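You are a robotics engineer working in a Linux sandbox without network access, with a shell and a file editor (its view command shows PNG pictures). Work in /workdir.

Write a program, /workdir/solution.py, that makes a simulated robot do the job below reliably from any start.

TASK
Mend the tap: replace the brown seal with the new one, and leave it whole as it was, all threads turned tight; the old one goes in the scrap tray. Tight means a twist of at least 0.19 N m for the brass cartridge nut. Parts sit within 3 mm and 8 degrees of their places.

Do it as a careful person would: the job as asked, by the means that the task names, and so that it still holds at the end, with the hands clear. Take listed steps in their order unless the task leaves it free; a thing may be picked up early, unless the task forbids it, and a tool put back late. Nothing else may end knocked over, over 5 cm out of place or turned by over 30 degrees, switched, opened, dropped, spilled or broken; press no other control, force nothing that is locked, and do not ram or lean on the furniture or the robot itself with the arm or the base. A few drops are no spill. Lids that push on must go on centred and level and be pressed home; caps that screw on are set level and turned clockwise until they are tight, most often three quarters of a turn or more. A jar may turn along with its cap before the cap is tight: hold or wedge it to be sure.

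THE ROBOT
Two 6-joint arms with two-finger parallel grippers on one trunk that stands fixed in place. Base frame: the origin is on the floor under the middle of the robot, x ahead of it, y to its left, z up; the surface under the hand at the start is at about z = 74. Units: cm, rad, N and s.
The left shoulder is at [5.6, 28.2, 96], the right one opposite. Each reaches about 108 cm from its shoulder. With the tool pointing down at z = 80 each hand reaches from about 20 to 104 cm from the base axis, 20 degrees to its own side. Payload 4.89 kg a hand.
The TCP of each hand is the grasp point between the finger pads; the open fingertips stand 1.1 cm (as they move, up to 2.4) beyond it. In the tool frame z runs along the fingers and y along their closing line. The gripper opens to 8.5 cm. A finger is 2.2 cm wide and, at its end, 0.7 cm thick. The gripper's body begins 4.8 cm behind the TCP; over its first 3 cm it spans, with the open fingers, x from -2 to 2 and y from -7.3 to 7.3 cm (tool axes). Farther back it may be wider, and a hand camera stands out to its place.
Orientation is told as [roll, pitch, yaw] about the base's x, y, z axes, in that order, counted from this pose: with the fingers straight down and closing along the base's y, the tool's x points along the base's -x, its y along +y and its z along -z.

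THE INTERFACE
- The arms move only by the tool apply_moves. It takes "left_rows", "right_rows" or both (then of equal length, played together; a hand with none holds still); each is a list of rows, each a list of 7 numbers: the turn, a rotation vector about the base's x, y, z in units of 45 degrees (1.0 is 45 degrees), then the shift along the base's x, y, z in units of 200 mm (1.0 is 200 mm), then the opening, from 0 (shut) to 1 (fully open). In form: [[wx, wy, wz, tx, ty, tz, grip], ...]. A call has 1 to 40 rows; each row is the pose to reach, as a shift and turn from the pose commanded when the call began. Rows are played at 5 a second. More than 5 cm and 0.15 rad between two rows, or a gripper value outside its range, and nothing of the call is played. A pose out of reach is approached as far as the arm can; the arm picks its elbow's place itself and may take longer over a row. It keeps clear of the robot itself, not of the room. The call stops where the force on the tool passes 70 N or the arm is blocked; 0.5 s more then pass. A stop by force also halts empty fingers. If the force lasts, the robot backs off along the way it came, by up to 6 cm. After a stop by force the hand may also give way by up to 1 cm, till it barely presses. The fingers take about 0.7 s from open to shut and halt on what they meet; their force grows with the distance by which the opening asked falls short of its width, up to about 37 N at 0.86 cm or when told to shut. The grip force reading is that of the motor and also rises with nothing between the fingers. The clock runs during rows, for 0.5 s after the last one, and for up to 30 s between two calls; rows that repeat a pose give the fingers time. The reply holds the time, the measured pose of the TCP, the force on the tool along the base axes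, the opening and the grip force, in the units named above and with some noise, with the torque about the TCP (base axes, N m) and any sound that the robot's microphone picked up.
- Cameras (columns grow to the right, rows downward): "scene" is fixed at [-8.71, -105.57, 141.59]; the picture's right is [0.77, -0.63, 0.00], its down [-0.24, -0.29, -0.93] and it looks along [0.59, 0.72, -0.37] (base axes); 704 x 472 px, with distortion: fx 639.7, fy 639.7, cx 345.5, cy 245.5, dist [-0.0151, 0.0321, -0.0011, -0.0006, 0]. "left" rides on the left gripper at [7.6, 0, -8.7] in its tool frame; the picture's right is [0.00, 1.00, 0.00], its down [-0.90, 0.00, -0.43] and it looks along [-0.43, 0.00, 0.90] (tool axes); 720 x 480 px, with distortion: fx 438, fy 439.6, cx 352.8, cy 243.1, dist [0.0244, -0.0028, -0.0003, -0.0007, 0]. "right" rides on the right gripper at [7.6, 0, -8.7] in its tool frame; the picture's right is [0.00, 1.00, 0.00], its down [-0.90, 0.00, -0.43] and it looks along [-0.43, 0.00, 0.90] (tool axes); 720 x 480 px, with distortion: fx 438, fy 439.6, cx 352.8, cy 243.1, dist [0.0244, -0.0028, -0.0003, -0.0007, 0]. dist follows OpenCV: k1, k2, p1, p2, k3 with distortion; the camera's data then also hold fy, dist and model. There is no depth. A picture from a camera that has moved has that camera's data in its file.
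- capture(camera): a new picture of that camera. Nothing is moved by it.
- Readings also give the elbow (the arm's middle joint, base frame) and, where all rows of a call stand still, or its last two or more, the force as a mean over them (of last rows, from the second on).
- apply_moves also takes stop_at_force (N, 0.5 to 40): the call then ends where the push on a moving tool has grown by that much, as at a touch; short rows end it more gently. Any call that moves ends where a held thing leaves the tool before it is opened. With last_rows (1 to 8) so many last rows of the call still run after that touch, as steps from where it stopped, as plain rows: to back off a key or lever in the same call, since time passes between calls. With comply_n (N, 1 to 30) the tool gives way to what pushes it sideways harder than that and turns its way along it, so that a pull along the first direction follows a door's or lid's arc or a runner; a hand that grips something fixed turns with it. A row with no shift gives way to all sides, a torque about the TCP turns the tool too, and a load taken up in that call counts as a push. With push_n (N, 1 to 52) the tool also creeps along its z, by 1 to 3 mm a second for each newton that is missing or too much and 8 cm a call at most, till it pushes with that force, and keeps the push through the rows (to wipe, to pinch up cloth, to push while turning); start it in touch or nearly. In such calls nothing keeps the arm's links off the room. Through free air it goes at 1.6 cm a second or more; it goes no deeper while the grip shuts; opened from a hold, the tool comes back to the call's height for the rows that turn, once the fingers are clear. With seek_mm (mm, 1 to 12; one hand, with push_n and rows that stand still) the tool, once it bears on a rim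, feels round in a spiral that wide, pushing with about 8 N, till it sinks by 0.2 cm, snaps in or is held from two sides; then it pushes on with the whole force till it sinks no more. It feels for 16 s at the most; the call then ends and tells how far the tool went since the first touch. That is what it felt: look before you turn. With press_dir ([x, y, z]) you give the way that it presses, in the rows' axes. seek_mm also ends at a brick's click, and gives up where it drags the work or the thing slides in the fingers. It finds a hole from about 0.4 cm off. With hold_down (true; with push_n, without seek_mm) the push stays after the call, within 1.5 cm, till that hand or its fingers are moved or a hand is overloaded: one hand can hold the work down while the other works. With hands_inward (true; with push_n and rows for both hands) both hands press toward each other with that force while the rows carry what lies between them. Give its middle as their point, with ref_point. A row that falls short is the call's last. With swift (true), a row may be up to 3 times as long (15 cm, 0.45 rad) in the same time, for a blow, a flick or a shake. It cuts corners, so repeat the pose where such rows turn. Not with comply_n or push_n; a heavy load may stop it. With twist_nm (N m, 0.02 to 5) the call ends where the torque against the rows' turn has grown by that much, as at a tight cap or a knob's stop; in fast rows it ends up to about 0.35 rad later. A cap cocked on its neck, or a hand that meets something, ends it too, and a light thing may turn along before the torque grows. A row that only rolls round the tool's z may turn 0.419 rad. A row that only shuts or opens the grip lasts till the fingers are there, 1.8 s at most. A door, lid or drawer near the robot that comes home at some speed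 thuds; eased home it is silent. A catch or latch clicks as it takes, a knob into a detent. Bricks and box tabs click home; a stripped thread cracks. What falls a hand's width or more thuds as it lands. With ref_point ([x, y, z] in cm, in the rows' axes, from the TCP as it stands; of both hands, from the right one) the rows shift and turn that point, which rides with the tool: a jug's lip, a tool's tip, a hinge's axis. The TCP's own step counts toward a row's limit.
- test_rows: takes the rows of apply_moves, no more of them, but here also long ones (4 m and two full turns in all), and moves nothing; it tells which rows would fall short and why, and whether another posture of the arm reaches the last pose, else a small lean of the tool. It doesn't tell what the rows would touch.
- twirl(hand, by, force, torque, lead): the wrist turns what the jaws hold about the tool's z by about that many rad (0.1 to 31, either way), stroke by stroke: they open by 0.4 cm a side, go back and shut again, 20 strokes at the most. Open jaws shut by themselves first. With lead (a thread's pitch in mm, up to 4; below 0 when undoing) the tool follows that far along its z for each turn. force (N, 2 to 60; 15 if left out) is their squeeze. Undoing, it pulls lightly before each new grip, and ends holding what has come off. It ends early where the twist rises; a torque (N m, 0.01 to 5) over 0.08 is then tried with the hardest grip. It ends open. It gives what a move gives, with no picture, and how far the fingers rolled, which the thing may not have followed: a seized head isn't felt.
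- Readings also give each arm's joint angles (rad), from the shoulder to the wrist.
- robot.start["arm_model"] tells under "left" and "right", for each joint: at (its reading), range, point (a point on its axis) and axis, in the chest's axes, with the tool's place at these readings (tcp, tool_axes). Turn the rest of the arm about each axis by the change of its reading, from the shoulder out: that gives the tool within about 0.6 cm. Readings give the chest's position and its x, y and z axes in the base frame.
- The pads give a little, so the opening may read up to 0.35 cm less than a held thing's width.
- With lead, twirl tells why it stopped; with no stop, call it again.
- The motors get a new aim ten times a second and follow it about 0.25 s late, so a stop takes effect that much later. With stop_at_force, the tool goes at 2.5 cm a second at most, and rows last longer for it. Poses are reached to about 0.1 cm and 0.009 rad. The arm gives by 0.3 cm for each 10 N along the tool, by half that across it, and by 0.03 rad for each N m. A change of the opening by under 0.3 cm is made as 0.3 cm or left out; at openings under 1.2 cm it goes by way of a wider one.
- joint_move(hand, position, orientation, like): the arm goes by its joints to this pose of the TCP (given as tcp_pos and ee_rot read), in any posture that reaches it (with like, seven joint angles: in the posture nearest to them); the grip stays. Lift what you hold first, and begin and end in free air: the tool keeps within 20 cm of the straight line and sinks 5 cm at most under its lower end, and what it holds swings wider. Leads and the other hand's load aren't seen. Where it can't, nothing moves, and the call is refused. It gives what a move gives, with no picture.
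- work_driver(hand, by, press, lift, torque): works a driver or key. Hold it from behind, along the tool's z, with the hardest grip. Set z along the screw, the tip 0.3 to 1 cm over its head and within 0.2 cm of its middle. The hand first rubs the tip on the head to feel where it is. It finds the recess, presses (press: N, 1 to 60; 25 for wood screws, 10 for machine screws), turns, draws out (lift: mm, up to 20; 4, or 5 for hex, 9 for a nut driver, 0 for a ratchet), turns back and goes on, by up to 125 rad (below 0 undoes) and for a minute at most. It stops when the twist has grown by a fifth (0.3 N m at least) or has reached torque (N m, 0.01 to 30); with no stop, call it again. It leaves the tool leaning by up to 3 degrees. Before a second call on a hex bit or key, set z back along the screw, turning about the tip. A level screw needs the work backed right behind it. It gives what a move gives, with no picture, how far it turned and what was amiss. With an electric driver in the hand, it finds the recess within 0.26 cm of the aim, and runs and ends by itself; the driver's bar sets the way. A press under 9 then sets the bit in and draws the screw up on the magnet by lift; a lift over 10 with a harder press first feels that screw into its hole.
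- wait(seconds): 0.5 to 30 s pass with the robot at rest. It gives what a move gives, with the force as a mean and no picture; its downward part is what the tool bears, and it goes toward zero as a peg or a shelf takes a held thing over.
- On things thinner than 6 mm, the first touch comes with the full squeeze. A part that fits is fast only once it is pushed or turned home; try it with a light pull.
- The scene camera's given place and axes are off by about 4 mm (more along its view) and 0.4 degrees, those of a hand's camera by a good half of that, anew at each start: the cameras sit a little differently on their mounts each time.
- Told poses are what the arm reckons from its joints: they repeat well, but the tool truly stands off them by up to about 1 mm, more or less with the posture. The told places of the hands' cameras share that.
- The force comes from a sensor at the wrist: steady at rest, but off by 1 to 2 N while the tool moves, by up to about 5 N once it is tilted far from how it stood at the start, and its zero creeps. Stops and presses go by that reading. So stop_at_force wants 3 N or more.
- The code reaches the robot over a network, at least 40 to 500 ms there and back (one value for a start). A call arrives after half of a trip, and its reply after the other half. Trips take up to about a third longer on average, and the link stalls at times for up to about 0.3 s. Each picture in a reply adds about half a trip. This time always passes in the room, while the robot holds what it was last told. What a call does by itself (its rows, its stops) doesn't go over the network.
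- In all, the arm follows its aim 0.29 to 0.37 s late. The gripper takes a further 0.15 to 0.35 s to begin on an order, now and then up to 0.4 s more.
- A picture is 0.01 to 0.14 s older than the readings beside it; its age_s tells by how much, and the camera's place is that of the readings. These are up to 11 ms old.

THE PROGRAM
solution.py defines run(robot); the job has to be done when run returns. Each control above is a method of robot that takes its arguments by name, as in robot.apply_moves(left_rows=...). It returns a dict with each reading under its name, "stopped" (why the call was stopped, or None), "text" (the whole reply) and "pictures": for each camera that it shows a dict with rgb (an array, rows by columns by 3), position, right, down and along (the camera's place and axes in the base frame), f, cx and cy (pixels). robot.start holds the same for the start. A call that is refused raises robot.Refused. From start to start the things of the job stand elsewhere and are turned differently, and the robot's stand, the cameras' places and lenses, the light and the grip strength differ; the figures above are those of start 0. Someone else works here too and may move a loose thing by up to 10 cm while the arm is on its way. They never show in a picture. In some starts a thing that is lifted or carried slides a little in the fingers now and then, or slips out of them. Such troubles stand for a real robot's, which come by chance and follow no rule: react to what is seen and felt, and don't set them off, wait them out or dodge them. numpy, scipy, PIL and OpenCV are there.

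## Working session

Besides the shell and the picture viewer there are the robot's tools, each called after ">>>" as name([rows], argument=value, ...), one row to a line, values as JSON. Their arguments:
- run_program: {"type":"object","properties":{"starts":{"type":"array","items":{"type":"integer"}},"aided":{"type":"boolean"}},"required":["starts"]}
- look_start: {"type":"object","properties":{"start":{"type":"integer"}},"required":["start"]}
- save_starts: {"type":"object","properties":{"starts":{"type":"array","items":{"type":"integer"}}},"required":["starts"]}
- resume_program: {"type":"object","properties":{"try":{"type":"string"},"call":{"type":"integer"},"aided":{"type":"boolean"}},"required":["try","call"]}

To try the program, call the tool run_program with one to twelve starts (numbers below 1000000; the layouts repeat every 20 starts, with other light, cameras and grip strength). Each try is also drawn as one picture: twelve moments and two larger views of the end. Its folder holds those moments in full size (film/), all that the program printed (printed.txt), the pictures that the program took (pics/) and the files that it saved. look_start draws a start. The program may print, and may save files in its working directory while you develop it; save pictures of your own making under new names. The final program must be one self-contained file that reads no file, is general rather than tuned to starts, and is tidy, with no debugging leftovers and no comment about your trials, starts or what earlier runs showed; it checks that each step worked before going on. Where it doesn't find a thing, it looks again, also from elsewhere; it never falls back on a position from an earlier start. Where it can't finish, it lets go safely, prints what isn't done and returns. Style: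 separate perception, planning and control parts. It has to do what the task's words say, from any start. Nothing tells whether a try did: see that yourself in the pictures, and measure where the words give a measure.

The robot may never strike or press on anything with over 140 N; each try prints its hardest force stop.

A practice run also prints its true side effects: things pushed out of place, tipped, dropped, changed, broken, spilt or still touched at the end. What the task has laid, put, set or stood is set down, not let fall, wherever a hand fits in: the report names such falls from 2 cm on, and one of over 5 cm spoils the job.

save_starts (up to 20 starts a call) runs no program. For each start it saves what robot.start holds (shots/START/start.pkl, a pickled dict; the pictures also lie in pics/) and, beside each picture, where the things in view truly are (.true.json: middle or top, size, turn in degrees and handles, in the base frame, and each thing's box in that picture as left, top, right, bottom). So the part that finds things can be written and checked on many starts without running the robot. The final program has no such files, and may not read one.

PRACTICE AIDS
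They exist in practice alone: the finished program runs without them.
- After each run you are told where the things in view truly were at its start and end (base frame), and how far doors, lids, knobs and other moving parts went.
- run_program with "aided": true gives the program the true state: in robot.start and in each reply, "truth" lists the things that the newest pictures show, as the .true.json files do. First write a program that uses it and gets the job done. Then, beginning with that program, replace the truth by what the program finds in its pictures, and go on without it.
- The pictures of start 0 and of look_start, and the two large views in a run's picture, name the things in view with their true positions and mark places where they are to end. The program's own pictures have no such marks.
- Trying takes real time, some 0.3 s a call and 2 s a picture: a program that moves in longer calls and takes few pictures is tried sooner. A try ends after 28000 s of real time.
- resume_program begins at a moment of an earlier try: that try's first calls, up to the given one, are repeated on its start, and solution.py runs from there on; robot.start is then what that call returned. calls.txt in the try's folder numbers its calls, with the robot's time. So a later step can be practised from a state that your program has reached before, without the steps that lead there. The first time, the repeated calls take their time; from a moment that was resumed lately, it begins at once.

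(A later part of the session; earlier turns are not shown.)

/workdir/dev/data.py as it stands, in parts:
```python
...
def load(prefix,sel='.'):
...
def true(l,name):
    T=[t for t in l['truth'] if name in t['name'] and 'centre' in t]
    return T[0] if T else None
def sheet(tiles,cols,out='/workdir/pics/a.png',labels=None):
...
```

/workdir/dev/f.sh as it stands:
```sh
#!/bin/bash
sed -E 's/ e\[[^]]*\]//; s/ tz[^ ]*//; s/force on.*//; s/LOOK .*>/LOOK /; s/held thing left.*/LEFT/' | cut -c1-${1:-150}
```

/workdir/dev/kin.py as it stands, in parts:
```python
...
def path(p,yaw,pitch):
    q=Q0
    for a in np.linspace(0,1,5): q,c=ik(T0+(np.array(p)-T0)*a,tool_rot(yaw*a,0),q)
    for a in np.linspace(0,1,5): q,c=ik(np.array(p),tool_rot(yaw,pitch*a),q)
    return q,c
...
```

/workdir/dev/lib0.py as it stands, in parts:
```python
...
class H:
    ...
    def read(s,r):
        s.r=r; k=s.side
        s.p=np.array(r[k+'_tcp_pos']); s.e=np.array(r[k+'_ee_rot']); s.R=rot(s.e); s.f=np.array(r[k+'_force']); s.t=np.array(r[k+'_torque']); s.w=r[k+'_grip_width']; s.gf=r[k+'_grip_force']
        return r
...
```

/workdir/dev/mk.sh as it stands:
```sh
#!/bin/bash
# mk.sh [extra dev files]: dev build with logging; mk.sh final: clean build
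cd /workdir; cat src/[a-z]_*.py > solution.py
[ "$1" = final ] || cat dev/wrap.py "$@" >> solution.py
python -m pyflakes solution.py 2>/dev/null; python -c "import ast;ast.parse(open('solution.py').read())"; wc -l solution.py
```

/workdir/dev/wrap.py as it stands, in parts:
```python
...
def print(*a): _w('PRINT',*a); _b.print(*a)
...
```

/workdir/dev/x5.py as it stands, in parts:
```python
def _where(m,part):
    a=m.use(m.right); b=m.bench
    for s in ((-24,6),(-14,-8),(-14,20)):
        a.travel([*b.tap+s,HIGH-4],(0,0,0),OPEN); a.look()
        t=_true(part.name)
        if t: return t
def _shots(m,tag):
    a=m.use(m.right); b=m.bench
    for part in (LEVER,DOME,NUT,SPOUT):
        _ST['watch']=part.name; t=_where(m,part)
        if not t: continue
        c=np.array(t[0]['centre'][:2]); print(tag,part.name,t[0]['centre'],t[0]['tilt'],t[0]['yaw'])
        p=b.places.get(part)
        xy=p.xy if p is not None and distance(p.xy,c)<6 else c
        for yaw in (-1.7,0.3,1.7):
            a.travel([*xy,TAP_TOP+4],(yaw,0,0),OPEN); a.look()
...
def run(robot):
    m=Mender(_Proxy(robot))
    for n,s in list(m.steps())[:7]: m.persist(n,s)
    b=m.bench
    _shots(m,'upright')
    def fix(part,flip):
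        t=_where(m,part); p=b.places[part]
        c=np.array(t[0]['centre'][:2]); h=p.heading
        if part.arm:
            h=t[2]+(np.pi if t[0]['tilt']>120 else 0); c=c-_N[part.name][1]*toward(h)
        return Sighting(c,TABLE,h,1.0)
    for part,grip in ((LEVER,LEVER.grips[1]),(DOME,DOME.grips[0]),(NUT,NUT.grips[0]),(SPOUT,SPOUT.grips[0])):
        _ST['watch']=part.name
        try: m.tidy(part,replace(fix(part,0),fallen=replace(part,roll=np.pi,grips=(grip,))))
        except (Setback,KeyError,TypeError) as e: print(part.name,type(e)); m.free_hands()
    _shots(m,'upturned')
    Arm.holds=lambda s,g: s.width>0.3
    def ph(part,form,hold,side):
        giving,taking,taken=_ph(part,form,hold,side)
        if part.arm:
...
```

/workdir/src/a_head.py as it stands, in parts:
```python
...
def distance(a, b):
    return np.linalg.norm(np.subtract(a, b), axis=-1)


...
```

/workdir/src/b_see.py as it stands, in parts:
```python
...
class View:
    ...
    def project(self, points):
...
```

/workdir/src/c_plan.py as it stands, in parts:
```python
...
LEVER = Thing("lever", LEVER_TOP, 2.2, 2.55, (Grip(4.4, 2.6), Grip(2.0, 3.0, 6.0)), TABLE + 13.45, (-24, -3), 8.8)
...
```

View /workdir/runs/049_start221/film.png

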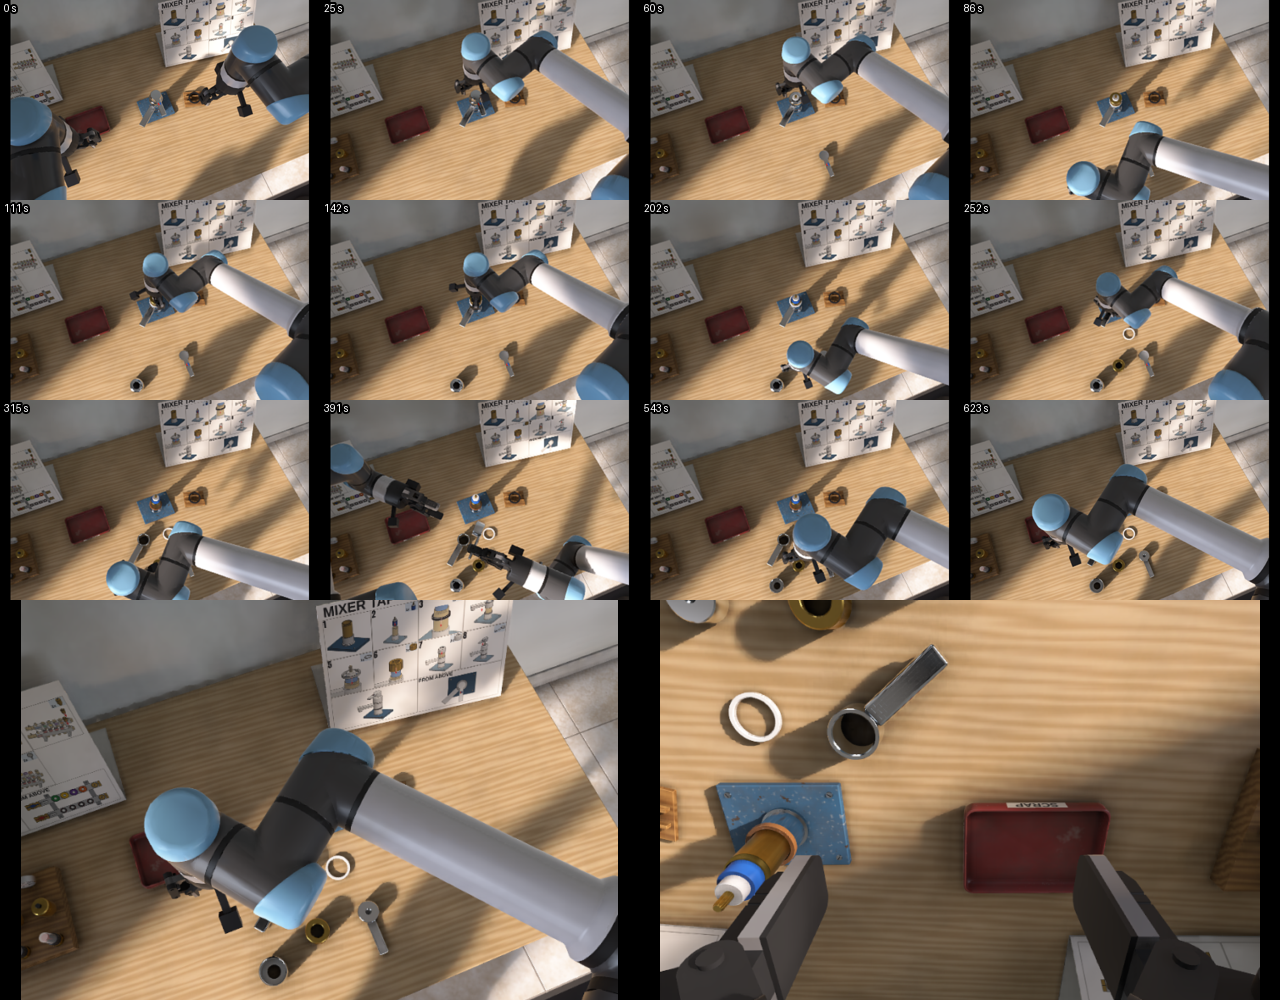

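```bash
cd /workdir; awk '/upright spout/{f=1} f' runs/049_start625/log.txt | sed -n 14,34p | ./dev/f.sh 170; grep -B12 -A3 "PRINT spout" runs/049_start13/log.txt | ./dev/f.sh 170
python - <<'E'
s=open('/workdir/dev/x5.py').read()
s=s.replace("""t=_where(m,part)
        if not t: continue
        c=np.array(t[0]['centre'][:2]); print(tag,part.name,t[0]['centre'],t[0]['tilt'],t[0]['yaw'])
        p=b.places.get(part)
        xy=p.xy if p is not None and distance(p.xy,c)<6 else c
""","""t=_where(m,part); xy=_P[part].xy
        print(tag,part.name,xy.round(1),t and (t[0]['centre'],t[0]['tilt'],t[0]['yaw']))
""").replace("for s in ((-24,6),(-14,-8),(-14,20)):","for s in ((-24,6),):").replace("    _shots(m,'upright')\n","    global _P; _P=dict(b.places)\n")
i=s.index("        t=_where(m,part); p=b.places[part]"); j=s.index("    for part,grip in ((LEVER,LEVER.grips[1])")
s=s[:i]+"        return _P[part]\n"+s[j:]
open('/workdir/dev/x6.py','w').write(s)
E
./dev/mk.sh dev/x6.py
```

```text
180 R  352.6 p[44.02, -0.02, 104.94] f[0.4, -0.5, -0.5] a8.5 w8.51 g0.0 [44.0, -9.1, 75.3] T0 Y-180 in[0.04, -9.17, 29.61]  
181 LOOK 
182 R reach_for 354.6 p[37.99, -9.09, 95.03] f[0.7, -0.5, 0.0] a4.0 w4.03 g0.0 [44.0, -9.1, 75.3] T0 Y-180 in[-6.03, -0.12, 19.72]  
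183 R reach_for 357.0 p[38.06, -9.08, 81.46] f[0.5, -0.1, 0.4] a4.0 w4.03 g0.0 [44.0, -9.1, 75.3] T0 Y-180 in[-5.95, -0.05, 6.15]  
184 R reach_for 359.8 p[38.03, -9.05, 76.98] f[0.0, -0.4, 0.1] a4.0 w4.03 g0.1 [44.0, -9.1, 75.3] T0 Y-180 in[-5.97, -0.07, 1.67]  
185 R pick_anyhow 361.7 p[38.03, -9.05, 76.99] f[0.4, -0.9, 0.1] a0.0 w2.01 g41.4 [43.9, -9.0, 75.3] T0 Y-180 in[-5.87, 0.03, 1.68]  
186 R hand_over 363.9 p[38.01, -9.08, 94.98] f[-0.2, 0.1, -1.6] a0.0 w2.01 g42.6 [41.5, -9.0, 87.7] T65 Y-180 in[-3.5, 0.05, 7.28]  
187 R hand_over 366.4 p[44.51, 3.02, 112.0] f[0.3, -0.5, -1.0] a0.0 w2.01 g41.8 [47.03, 0.57, 104.6] T65 Y135 in[-3.53, 0.02, 7.39]  
188 R hand_over 369.9 p[44.58, 3.01, 112.03] f[-1.0, 3.8, -1.0] a0.0 w2.01 g41.9 [52.7, 6.25, 112.0] T90 Y148 in[-3.44, -0.0, 8.04]  
189 L hand_over 374.8 p[59.37, 9.38, 111.97] f[-0.7, 6.3, -1.7] a8.5 w8.51 g0.1 [52.73, 9.8, 112.0] T90 Y-149 in[4.98, -0.05, 4.42]  
190 L hand_over 377.4 p[50.88, 0.89, 112.02] f[-0.3, 6.1, -2.1] a8.5 w8.51 g0.2 [52.84, 9.6, 112.0] T90 Y-153 in[4.78, 0.01, -7.54]  
191 L hand_over 379.7 p[50.89, 0.89, 112.02] f[0.2, 6.1, -2.1] a0.0 w0.0 g22.9 [52.84, 9.6, 112.0] T90 Y-153 in[4.79, 0.01, -7.53]  
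192 L hand_over 382.2 p[50.89, 0.89, 112.02] f[0.0, 6.0, -2.3] a6.4 w6.42 g0.0 [52.87, 9.55, 112.0] T90 Y-154 in[4.74, 0.01, -7.51]  
193 L hand_over 383.4 p[50.89, 0.89, 112.02] f[-0.4, 6.2, -2.3] a6.4 w6.42 g0.0 [52.89, 9.49, 112.0] T90 Y-155 in[4.68, 0.01, -7.49]  
194 L hand_over 388.1 p[40.01, 55.03, 111.99] f[0.4, -0.5, 0.3] a8.5 w8.51 g0.0 [50.66, 9.68, 111.9] T90 Y171 in[-10.65, -45.35, 0.16]  
195 R hand_over 392.8 p[33.96, -7.53, 112.02] f[0.4, -0.5, -0.7] a0.0 w2.01 g41.7 [34.2, -7.54, 104.9] T100 Y-179 in[-0.21, -0.03, 7.12]  
PRINT lever <class '<run_path>.Setback'>
196 R free_hands 404.0 p[33.99, -7.55, 86.68] f[1.2, -0.4, 0.4] a0.0 w2.01 g41.3 [34.2, -7.54, 79.6] T100 Y-179 in[-0.17, -0.03, 7.08] SR 29  
197 R free_hands 405.7 p[33.99, -7.55, 86.68] f[0.6, -0.2, 0.0] a4.0 w3.99 g0.1 [26.5, 0.7, 75.7] T90 Y0 in[7.46, 8.21, 11.04]  
198 R  407.3 p[33.93, -7.57, 94.98] f[0.7, -0.7, 0.7] a4.0 w3.99 g0.1 [40.0, 12.8, 75.8] T0 Y-180 in[-6.24, 20.47, 19.02]  
199 R  409.4 p[43.96, -0.02, 104.99] f[0.2, -1.0, 0.4] a8.5 w8.51 g0.0 [40.0, 12.8, 75.8] T0 Y-180 in[3.7, 12.97, 29.16]  
390 L hand_over 932.9 p[53.23, 10.95, 120.71] f[-0.3, 1.4, -0.7] a8.5 w8.48 g0.0 [43.41, 6.69, 111.9] T135 Y-45 in[3.88, -0.77, 13.29]  
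391 L hand_over 935.6 p[47.19, 4.97, 112.24] f[-0.1, 1.9, -0.3] a8.5 w8.48 g0.0 [43.41, 6.69, 111.9] T135 Y-45 in[3.89, -0.76, 1.29]  
392 L hand_over 938.1 p[47.12, 4.91, 112.32] f[-2.1, -1.2, 2.4] a0.0 w1.4 g32.1 [43.41, 6.69, 111.9] T135 Y-45 in[3.87, -0.67, 1.27]  
393 R hand_over 940.4 p[49.47, -0.6, 112.73] f[-2.7, -1.9, 1.1] a7.2 w7.24 g0.0 [43.51, 6.79, 111.8] T135 Y-45 in[9.45, 0.1, 1.27]  
394 L hand_over 943.3 p[53.18, 10.99, 120.71] f[-0.5, 1.0, -3.4] a0.0 w1.4 g31.8 [53.67, 13.41, 119.3] T134 Y-115 in[1.35, 2.46, -0.45]  
395 R hand_over 947.0 p[41.87, -8.12, 123.5] f[1.2, 0.6, -0.1] a7.2 w7.2 g0.0 [53.67, 13.41, 119.2] T134 Y-115 in[-11.9, 21.45, 4.42]  
396 R hand_over 948.3 p[41.88, -8.12, 123.49] f[1.0, 0.9, 0.0] a7.2 w7.2 g0.0 [53.67, 13.41, 119.2] T134 Y-115 in[-11.85, 21.48, 4.41]  
397 R hand_over 952.8 p[39.99, -55.01, 112.02] f[0.5, 0.0, -0.4] a8.5 w8.48 g0.1 [53.67, 13.31, 119.2] T134 Y-115 in[-14.24, 68.19, -7.35]  
398 L lay_down 955.8 p[52.51, 13.21, 94.96] f[0.1, -0.3, -2.3] a0.0 w1.4 g32.2 [55.76, 15.59, 92.3] T90 Y-140 in[-0.27, 4.03, 2.65]  
399 L lay_down 958.3 p[52.55, 13.35, 83.16] f[-4.5, 5.8, 26.5] a0.0 w1.4 g32.4 [55.76, 15.79, 80.6] T90 Y-140 in[-0.17, 4.02, 2.58]  
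400 L lay_down 959.6 p[52.48, 13.22, 81.34] f[-1.0, 4.8, 11.5] a0.0 w1.4 g31.8 [55.76, 15.59, 79.1] T90 Y-140 in[-0.29, 4.03, 2.25]  
401 L lay_down 960.9 p[52.47, 13.15, 81.46] f[0.5, 0.4, -2.9] a0.0 w1.4 g32.5 [55.66, 15.59, 79.3] T90 Y-140 in[-0.19, 4.02, 2.15]  
PRINT spout <class '<run_path>.Setback'>
402 L free_hands 962.4 p[52.47, 13.15, 81.36] f[0.4, -0.1, -2.3] a0.0 w1.4 g31.9 [55.66, 15.59, 79.2] T90 Y-140 in[-0.19, 4.02, 2.15] SR 3  
403 L free_hands 964.5 p[52.47, 13.15, 81.36] f[0.9, -0.1, -0.6] a3.4 w3.44 g0.0 [46.74, 11.71, 76.1] T90 Y40 in[2.57, -5.31, 5.28]  
404 L  967.1 p[52.47, 13.16, 103.98] f[0.5, 0.2, -1.0] a3.4 w3.44 g0.1 [40.0, 18.0, 75.8] T180 Y-90 in[11.66, -6.39, 28.22]  
1236 solution.py
```

>>> run_program(starts=[221,1029,1635], aided=true)

```text
start 221: the program crashed; ended at 833 s after 340 calls; force stops 0; side effects: none; picture: runs/050_start221/film.png
truly, at the start (base frame, cm): new seal middle [65.6, -23.4, 75.7], turned -105.0 degrees; chrome spout middle [65.0, -2.4, 81.0], turned -140.0 degrees; white bearing ring middle [68.0, -6.0, 83.2], turned -90.0 degrees; chrome dome middle [68.0, -6.0, 85.4], turned -90.0 degrees; tap lever middle [64.7, -6.0, 88.7], turned -90.0 degrees; brown seal middle [68.0, -6.0, 79.0], turned -90.0 degrees; scrap tray top [71.0, 24.0, 74.4], turned -90.0 degrees; seal rest middle [65.6, -23.4, 74.7], turned -105.0 degrees
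truly, at the end (base frame, cm): new seal middle [65.6, -23.4, 75.7], turned -105.0 degrees; chrome spout middle [50.1, 9.7, 76.1], turned 130.0 degrees; white bearing ring middle [55.0, -6.9, 74.3], turned -90.0 degrees; chrome dome middle [40.0, 13.0, 75.8], turned 0.0 degrees; brass cartridge nut middle [44.3, 1.9, 76.5], turned -180.0 degrees; tap lever middle [40.1, -9.7, 79.5], turned -1.0 degrees; brown seal middle [68.0, -6.0, 78.9], turned -90.0 degrees; scrap tray top [71.0, 24.0, 74.4], turned -90.0 degrees; scrap tray middle [71.0, 24.0, 75.2], turned -90.0 degrees; seal rest middle [65.6, -23.4, 74.7], turned -105.0 degrees
upturned lever [44. -9.] ([40.6, -9.0, 75.3], 180, 90.0)
upturned dome [40. 13.] ([40.0, 13.0, 75.8], 180, 0.0)
upturned nut [43.9  2. ] ([44.0, 1.9, 75.5], 180, 10.0)
upturned spout [55.9  4. ] ([52.9, 7.6, 75.7], 178, 40.0)
spout <class '<run_path>.Setback'>
dome <class '<run_path>.Setback'>
Traceback (most recent call last):
  File "solution.py", line 1236, in run
    _shots(m,'side')
    ~~~~~~^^^^^^^^^^
  File "solution.py", line 1200, in _shots
    a=m.use(m.right); b=m.bench
  File "solution.py", line 633, in use
    self.other(arm).retreat()
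    ~~~~~~~~~~~~~~~~~~~~~~~^^
  File "solution.py", line 609, in retreat
    self.move([*self.aim[:2], max(self.aim[2], HIGH - 5)])
    ~~~~~~~~~^^^^^^^^^^^^^^^^^^^^^^^^^^^^^^^^^^^^^^^^^^^^^
  File "solution.py", line 546, in move
    raise Setback(f"the {self.side} arm can't get there")
<run_path>.Setback: the left arm can't get there

start 1029: the program crashed; ended at 834 s after 339 calls; force stops 0; side effects: none; picture: runs/050_start1029/film.png
truly, at the start (base frame, cm): new seal middle [66.4, -29.7, 75.7], turned -87.0 degrees; chrome spout middle [60.0, 2.6, 81.0], turned -140.0 degrees; white bearing ring middle [63.0, -1.0, 83.2], turned -90.0 degrees; chrome dome middle [63.0, -1.0, 85.4], turned -90.0 degrees; tap lever middle [59.7, -1.0, 88.7], turned -90.0 degrees; brown seal middle [63.0, -1.0, 79.0], turned -90.0 degrees; scrap tray top [66.0, 29.0, 74.4], turned -90.0 degrees; tap leaflet middle [82.7, -25.7, 87.3], turned -93.0 degrees; seal rest middle [66.4, -29.7, 74.7], turned -87.0 degrees; scrap tray middle [66.0, 29.0, 75.2], turned -90.0 degrees
truly, at the end (base frame, cm): 
upturned lever [39.  -3.9] None
upturned dome [35.  18.1] None
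upturned nut [39.  7.] None
upturned spout [51.  9.] None
spout <class '<run_path>.Setback'>
dome <class '<run_path>.Setback'>
Traceback (most recent call last):
  File "solution.py", line 1236, in run
    _shots(m,'side')
    ~~~~~~^^^^^^^^^^
  File "solution.py", line 1200, in _shots
    a=m.use(m.right); b=m.bench
  File "solution.py", line 633, in use
    self.other(arm).retreat()
    ~~~~~~~~~~~~~~~~~~~~~~~^^
  File "solution.py", line 609, in retreat
    self.move([*self.aim[:2], max(self.aim[2], HIGH - 5)])
    ~~~~~~~~~^^^^^^^^^^^^^^^^^^^^^^^^^^^^^^^^^^^^^^^^^^^^^
  File "solution.py", line 546, in move
    raise Setback(f"the {self.side} arm can't get there")
<run_path>.Setback: the left arm can't get there

start 1635: the program crashed; ended at 933 s after 369 calls; force stops 0; side effects: none; picture: runs/050_start1635/film.png
truly, at the start (base frame, cm): new seal middle [60.5, -25.1, 75.7], turned -90.0 degrees; chrome spout middle [70.0, -2.4, 81.0], turned -140.0 degrees; white bearing ring middle [73.0, -5.9, 83.2], turned -90.0 degrees; chrome dome middle [73.0, -6.0, 85.4], turned -90.0 degrees; tap lever middle [69.7, -6.0, 88.7], turned -90.0 degrees; brown seal middle [73.0, -6.0, 79.0], turned -90.0 degrees; scrap tray top [76.0, 24.0, 74.4], turned -90.0 degrees; seal rest middle [60.5, -25.1, 74.7], turned -90.0 degrees; scrap tray middle [76.0, 24.0, 75.2], turned -90.0 degrees
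truly, at the end (base frame, cm): new seal middle [60.5, -25.1, 75.7], turned -90.0 degrees; chrome spout middle [55.2, 8.8, 76.1], turned 147.0 degrees; white bearing ring middle [60.0, -6.9, 74.3], turned -90.0 degrees; chrome dome middle [45.0, 13.1, 75.8], turned 0.0 degrees; blue cartridge middle [73.0, -6.0, 86.0], turned -90.0 degrees; brass cartridge nut middle [49.0, 1.9, 76.5], turned -180.0 degrees; tap lever middle [39.8, -9.6, 75.7], turned 178.0 degrees; brown seal middle [73.0, -6.0, 78.9], turned -90.0 degrees; scrap tray top [76.0, 24.0, 74.4], turned -90.0 degrees; scrap tray middle [76.0, 24.0, 75.2], turned -90.0 degrees; seal rest middle [60.5, -25.1, 74.7], turned -90.0 degrees
Trying again to take off the lever: it slipped out of the fingers.
upturned lever [49.  -8.9] ([45.7, -9.0, 75.3], 180, 90.0)
upturned dome [45.  13.1] ([45.0, 13.1, 75.8], 180, 0.0)
upturned nut [49.  2.] ([49.0, 2.1, 75.5], 180, 11.0)
upturned spout [61.  4.] ([57.9, 7.7, 75.7], 178, 40.0)
lever <class '<run_path>.Setback'>
spout <class '<run_path>.Setback'>
dome <class '<run_path>.Setback'>
Traceback (most recent call last):
  File "solution.py", line 1236, in run
    _shots(m,'side')
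    ~~~~~~^^^^^^^^^^
  File "solution.py", line 1200, in _shots
    a=m.use(m.right); b=m.bench
  File "solution.py", line 633, in use
    self.other(arm).retreat()
    ~~~~~~~~~~~~~~~~~~~~~~~^^
  File "solution.py", line 609, in retreat
    self.move([*self.aim[:2], max(self.aim[2], HIGH - 5)])
    ~~~~~~~~~^^^^^^^^^^^^^^^^^^^^^^^^^^^^^^^^^^^^^^^^^^^^^
  File "solution.py", line 546, in move
    raise Setback(f"the {self.side} arm can't get there")
<run_path>.Setback: the left arm can't get there
```

```bash
cd /workdir; tail -26 runs/050_start221/log.txt | cut -c1-260
```

```text
323 L hand_over 796.0 p[47.15, 4.9, 112.32] e[-0.78, 0.0, -0.79] f[0.2, -1.2, 0.9] tz-0.37 a0.0 w1.4 g31.0 [43.4, 6.57, 111.9] T135 Y-43 in[3.82, -0.76, 1.36]  
324 R hand_over 798.3 p[49.43, -0.65, 112.87] e[0.8, 0.01, -0.78] f[2.2, -0.6, 0.5] tz0.24 a7.2 w7.25 g0.1 [43.4, 6.57, 111.8] T135 Y-43 in[9.36, -0.23, 1.42]  
325 L hand_over 801.1 p[53.18, 10.99, 120.77] e[-0.78, 0.01, -0.79] f[0.9, 0.9, -4.2] tz-0.05 a0.0 w1.4 g30.6 [53.57, 13.31, 119.3] T134 Y-115 in[1.36, 2.4, -0.3]  
326 R hand_over 804.7 p[41.9, -8.16, 123.54] e[0.01, 0.0, 0.0] f[0.7, 1.4, -0.5] tz0.0 a7.2 w7.25 g0.1 [53.57, 13.31, 119.2] T134 Y-115 in[-11.73, 21.4, 4.54]  
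327 R hand_over 805.9 p[41.9, -8.16, 123.53] e[0.01, 0.0, 0.0] f[0.5, 1.3, -0.5] tz0.01 a7.2 w7.25 g0.1 [53.57, 13.31, 119.3] T134 Y-115 in[-11.73, 21.4, 4.43]  
328 R hand_over 810.4 p[40.0, -55.02, 112.01] e[0.01, 0.01, 0.0] f[0.0, 1.3, 0.2] tz0.02 a8.5 w8.51 g0.1 [53.57, 13.31, 119.2] T134 Y-115 in[-13.64, 68.38, -6.56]  
329 L lay_down 813.4 p[52.34, 8.16, 95.04] e[-0.0, 0.01, -0.87] f[0.6, -0.2, -1.7] tz-0.01 a0.0 w1.4 g30.7 [55.56, 10.59, 92.3] T90 Y-140 in[-0.26, 4.03, 2.73]  
330 L lay_down 815.8 p[52.44, 8.23, 83.21] e[0.0, 0.0, -0.87] f[-5.2, 5.8, 28.7] tz-0.03 a0.0 w1.4 g30.6 [55.66, 10.69, 80.6] T90 Y-140 in[-0.22, 4.04, 2.62]  
331 L lay_down 817.0 p[52.38, 8.21, 81.3] e[0.0, -0.0, -0.87] f[-0.8, 2.7, 11.0] tz0.0 a0.0 w1.4 g30.8 [55.56, 10.59, 79.1] T90 Y-140 in[-0.24, 3.97, 2.2]  
332 L lay_down 818.2 p[52.25, 8.13, 81.46] e[-0.0, 0.0, -0.87] f[0.8, -0.2, -1.8] tz-0.01 a0.0 w1.4 g30.5 [55.41, 10.65, 79.3] T90 Y-139 in[-0.14, 4.04, 2.15]  
PRINT spout <class '<run_path>.Setback'>
333 L free_hands 819.4 p[52.29, 8.12, 81.33] e[0.0, 0.0, -0.87] f[0.8, -0.5, -1.6] tz-0.01 a0.0 w1.4 g30.3 [55.46, 10.49, 79.1] T90 Y-140 in[-0.26, 3.95, 2.23] SR 3  force on the tool changed by as much as was  
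334 L free_hands 821.2 p[52.28, 8.13, 81.33] e[0.0, 0.0, -0.87] f[0.6, -0.3, 0.1] tz-0.01 a3.4 w3.44 g0.1 [46.54, 6.71, 76.1] T90 Y40 in[2.61, -5.29, 5.24]  
335 R  826.1 p[40.02, -0.69, 98.46] e[0.0, 0.65, 0.0] f[0.0, 1.4, 1.4] tz0.14 a8.0 w8.04 g0.1 [40.0, 13.0, 75.8] T180 Y-90 in[-13.74, 13.6, 18.09]  
   TEXT ['right hand out of reach, approached as far as the arm can: row 20 (row 20: the arm would meet the other arm; short by 2.4 cm and 0.035 rad)'] [0.49, 0.403, 0.0, 1.475, 1.288, 1.278, 0.401]
336 R  827.1 p[40.04, -0.62, 98.36] e[0.01, 0.65, 0.0] f[-0.2, 1.4, 1.2] tz0.13 a8.0 w8.04 g0.1 [40.0, 13.0, 75.8] T180 Y-90 in[-13.66, 13.49, 18.05]  
   TEXT ['right hand out of reach, approached as far as the arm can: row 1 (row 1: the arm would meet the other arm; short by 2.7 cm and 0.035 rad)'] [0.49, 0.405, 0.0, 1.475, 1.292, 1.276, 0.401]
337 R  828.1 p[40.04, -0.62, 98.37] e[0.01, 0.65, 0.0] f[-0.2, 1.1, 1.3] tz0.11 a8.0 w8.04 g0.0 [40.0, 13.0, 75.8] T180 Y-90 in[-13.67, 13.49, 18.06]  
   TEXT ['right hand out of reach, approached as far as the arm can: row 1 (row 1: the arm would meet the other arm; short by 2.8 cm and 0.07 rad)'] [0.49, 0.405, 0.0, 1.475, 1.292, 1.276, 0.401]
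PRINT dome <class '<run_path>.Setback'>
338 L  830.5 p[52.24, 8.12, 102.86] e[0.0, -0.0, -0.87] f[0.4, -0.8, 0.2] tz-0.01 a3.4 w3.44 g0.0 [40.0, 13.0, 75.8] T180 Y-90 in[11.7, -6.27, 27.01]  
   TEXT ['left hand out of reach, approached as far as the arm can: row 8 (row 8: the arm would meet the other arm; short by 1.1 cm and 0.0 rad)'] [0.396, 0.188, 0.0, 1.658, 1.85, 1.573, -0.469]
339 L  831.5 p[52.25, 8.13, 102.88] e[0.0, -0.0, -0.87] f[0.5, -0.3, 0.3] tz-0.03 a3.4 w3.44 g0.0 [40.0, 13.0, 75.8] T180 Y-90 in[11.7, -6.28, 27.03]  
   TEXT ['left hand out of reach, approached as far as the arm can: row 1 (row 1: the arm would meet the other arm; short by 1.1 cm and 0.0 rad)'] [0.396, 0.188, 0.0, 1.658, 1.85, 1.573, -0.469]
340 L  832.5 p[52.25, 8.13, 102.88] e[0.0, -0.0, -0.87] f[0.4, -0.5, 0.4] tz-0.03 a3.4 w3.44 g0.1 [40.0, 13.0, 75.8] T180 Y-90 in[11.7, -6.23, 27.04]  
   TEXT ['left hand out of reach, approached as far as the arm can: row 1 (row 1: the arm would meet the other arm; short by 1.1 cm and 0.0 rad)'] [0.396, 0.188, 0.0, 1.658, 1.85, 1.573, -0.469]
```

View /workdir/runs/050_start221/film.png

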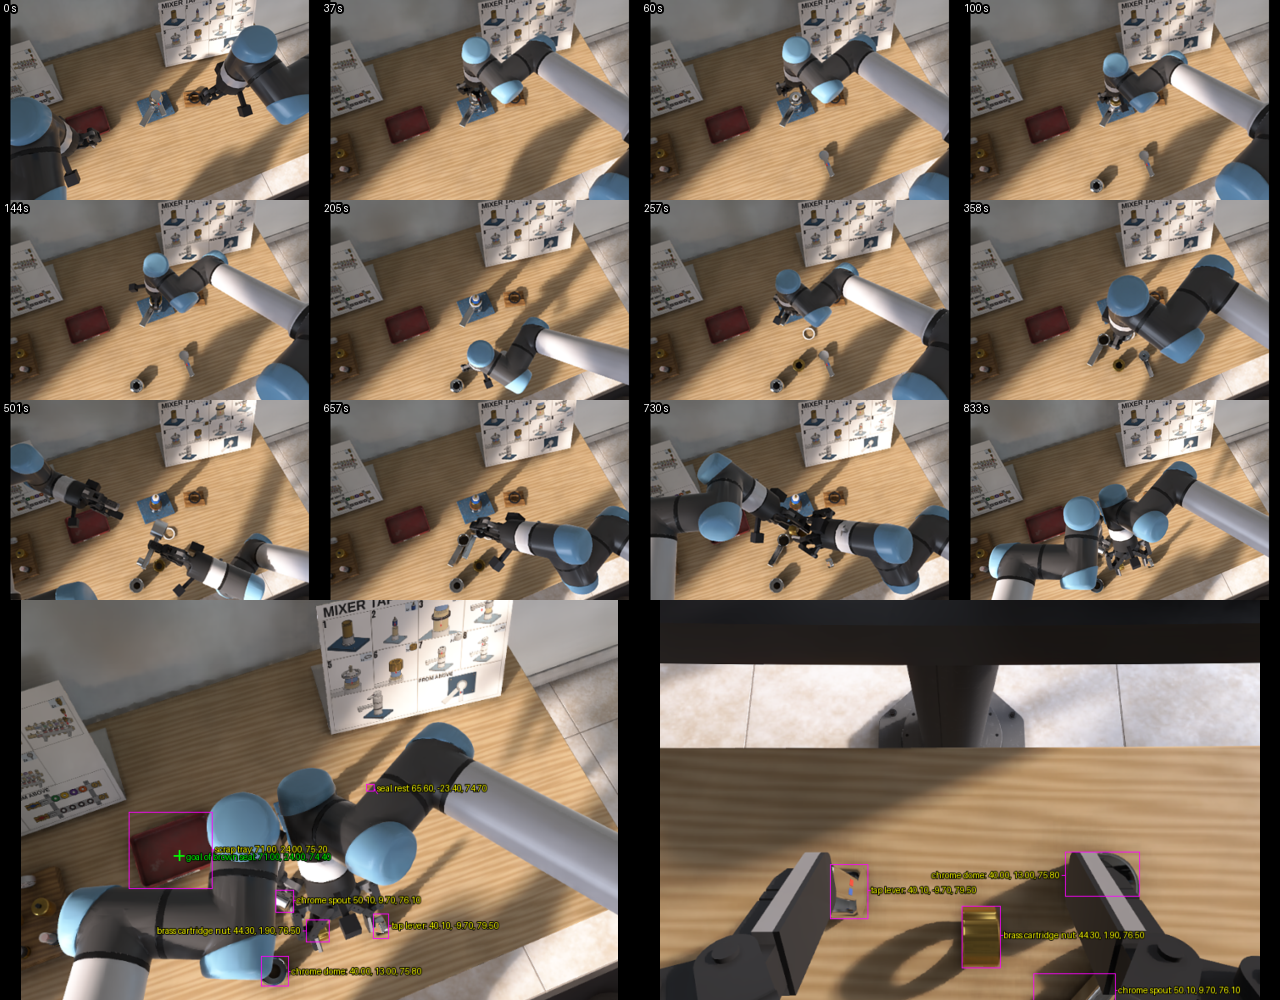

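```bash
cd /workdir; cat > dev/fd.py <<'E'
# labelled sets of fallen forms
import re,glob,os,sys,numpy as np,pickle
sys.path.insert(0,'/workdir/dev')
from data import load,true,sheet
NM={'lever':'tap lever','dome':'chrome dome','nut':'cartridge nut','spout':'spout'}
def sets():
    out=[]
    for d in sorted(glob.glob('/workdir/runs/049*')+glob.glob('/workdir/runs/050*')+glob.glob('/workdir/runs/051*')):
        L=list(load(os.path.basename(d)+'$')); i=0
        for l in open(d+'/log.txt'):
            if re.match(r'\d+ LOOK',l): i+=1
            m=re.match(r'PRINT (upright|upturned|side) (\w+) ',l)
            if m and len(L)>=i+3:
                t=true(L[i],NM[m[2]]) or true(L[i+1],NM[m[2]])
                form=m[1] if not t else 'upright' if t['tilt']<20 else 'upturned' if t['tilt']>160 else 'side'
                out.append(dict(run=os.path.basename(d)[4:],part=m[2],form=form,views=L[i:i+3],far=L[i-1],t=t,xy=np.array(L[i]['pos'][:2])))
    L=list(load('048'))
    for k,p in enumerate(('lever','nut','spout','dome')):
        out.append(dict(run='start12',part=p,form='upturned' if p=='dome' else 'side',views=L[4*k:4*k+3],far=L[16],t=true(L[4*k],NM[p]),xy=np.array(L[4*k]['pos'][:2])))
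    return out
if __name__=='__main__':
    S=sets(); pickle.dump(S,open('/tmp/fd.pkl','wb'))
    from collections import Counter
    print(Counter((s['part'],s['form']) for s in S))
E
python dev/fd.py; cat > /tmp/crop.py <<'E'
import sys,pickle,numpy as np,cv2
sys.path.insert(0,'/workdir/dev'); from data import sheet
ns={}; exec(''.join(open(f'/workdir/src/{f}').read() for f in ('a_head.py','b_see.py','c_plan.py')),ns)
S=pickle.load(open('/tmp/fd.pkl','rb')); T=[];Lb=[]
for form in ('upright','upturned','side'):
  for s in S:
    if s['part'] not in sys.argv[1] or s['form']!=form or s['run'] not in sys.argv[2].split(','): continue
    for l in s['views'][:int(sys.argv[4])]:
        v=ns['View'](l['pic'],[]); c=s['t']['centre'][:2] if s['t'] else s['xy']
        x,y=v.project(np.array([*c,76.0])); r=int(sys.argv[3])
        im=cv2.getRectSubPix(l['pic']['rgb'],(2*r,2*r),(float(x),float(y)))[::-1,::-1]
        T.append(cv2.resize(im,(220,220),interpolation=cv2.INTER_CUBIC)); Lb.append(f"{s['run']} {form}")
sheet(T,8,labels=Lb)
E
python /tmp/crop.py dome,nut start221,start625,start13,start1029 65 2
```

```text
Counter({('dome', 'upturned'): 6, ('nut', 'upturned'): 5, ('spout', 'upturned'): 5, ('lever', 'upright'): 4, ('dome', 'upright'): 4, ('nut', 'upright'): 4, ('spout', 'upright'): 4, ('lever', 'upturned'): 4, ('lever', 'side'): 4, ('nut', 'side'): 3, ('spout', 'side'): 3, ('dome', 'side'): 2})
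(1100, 1760, 3)
```

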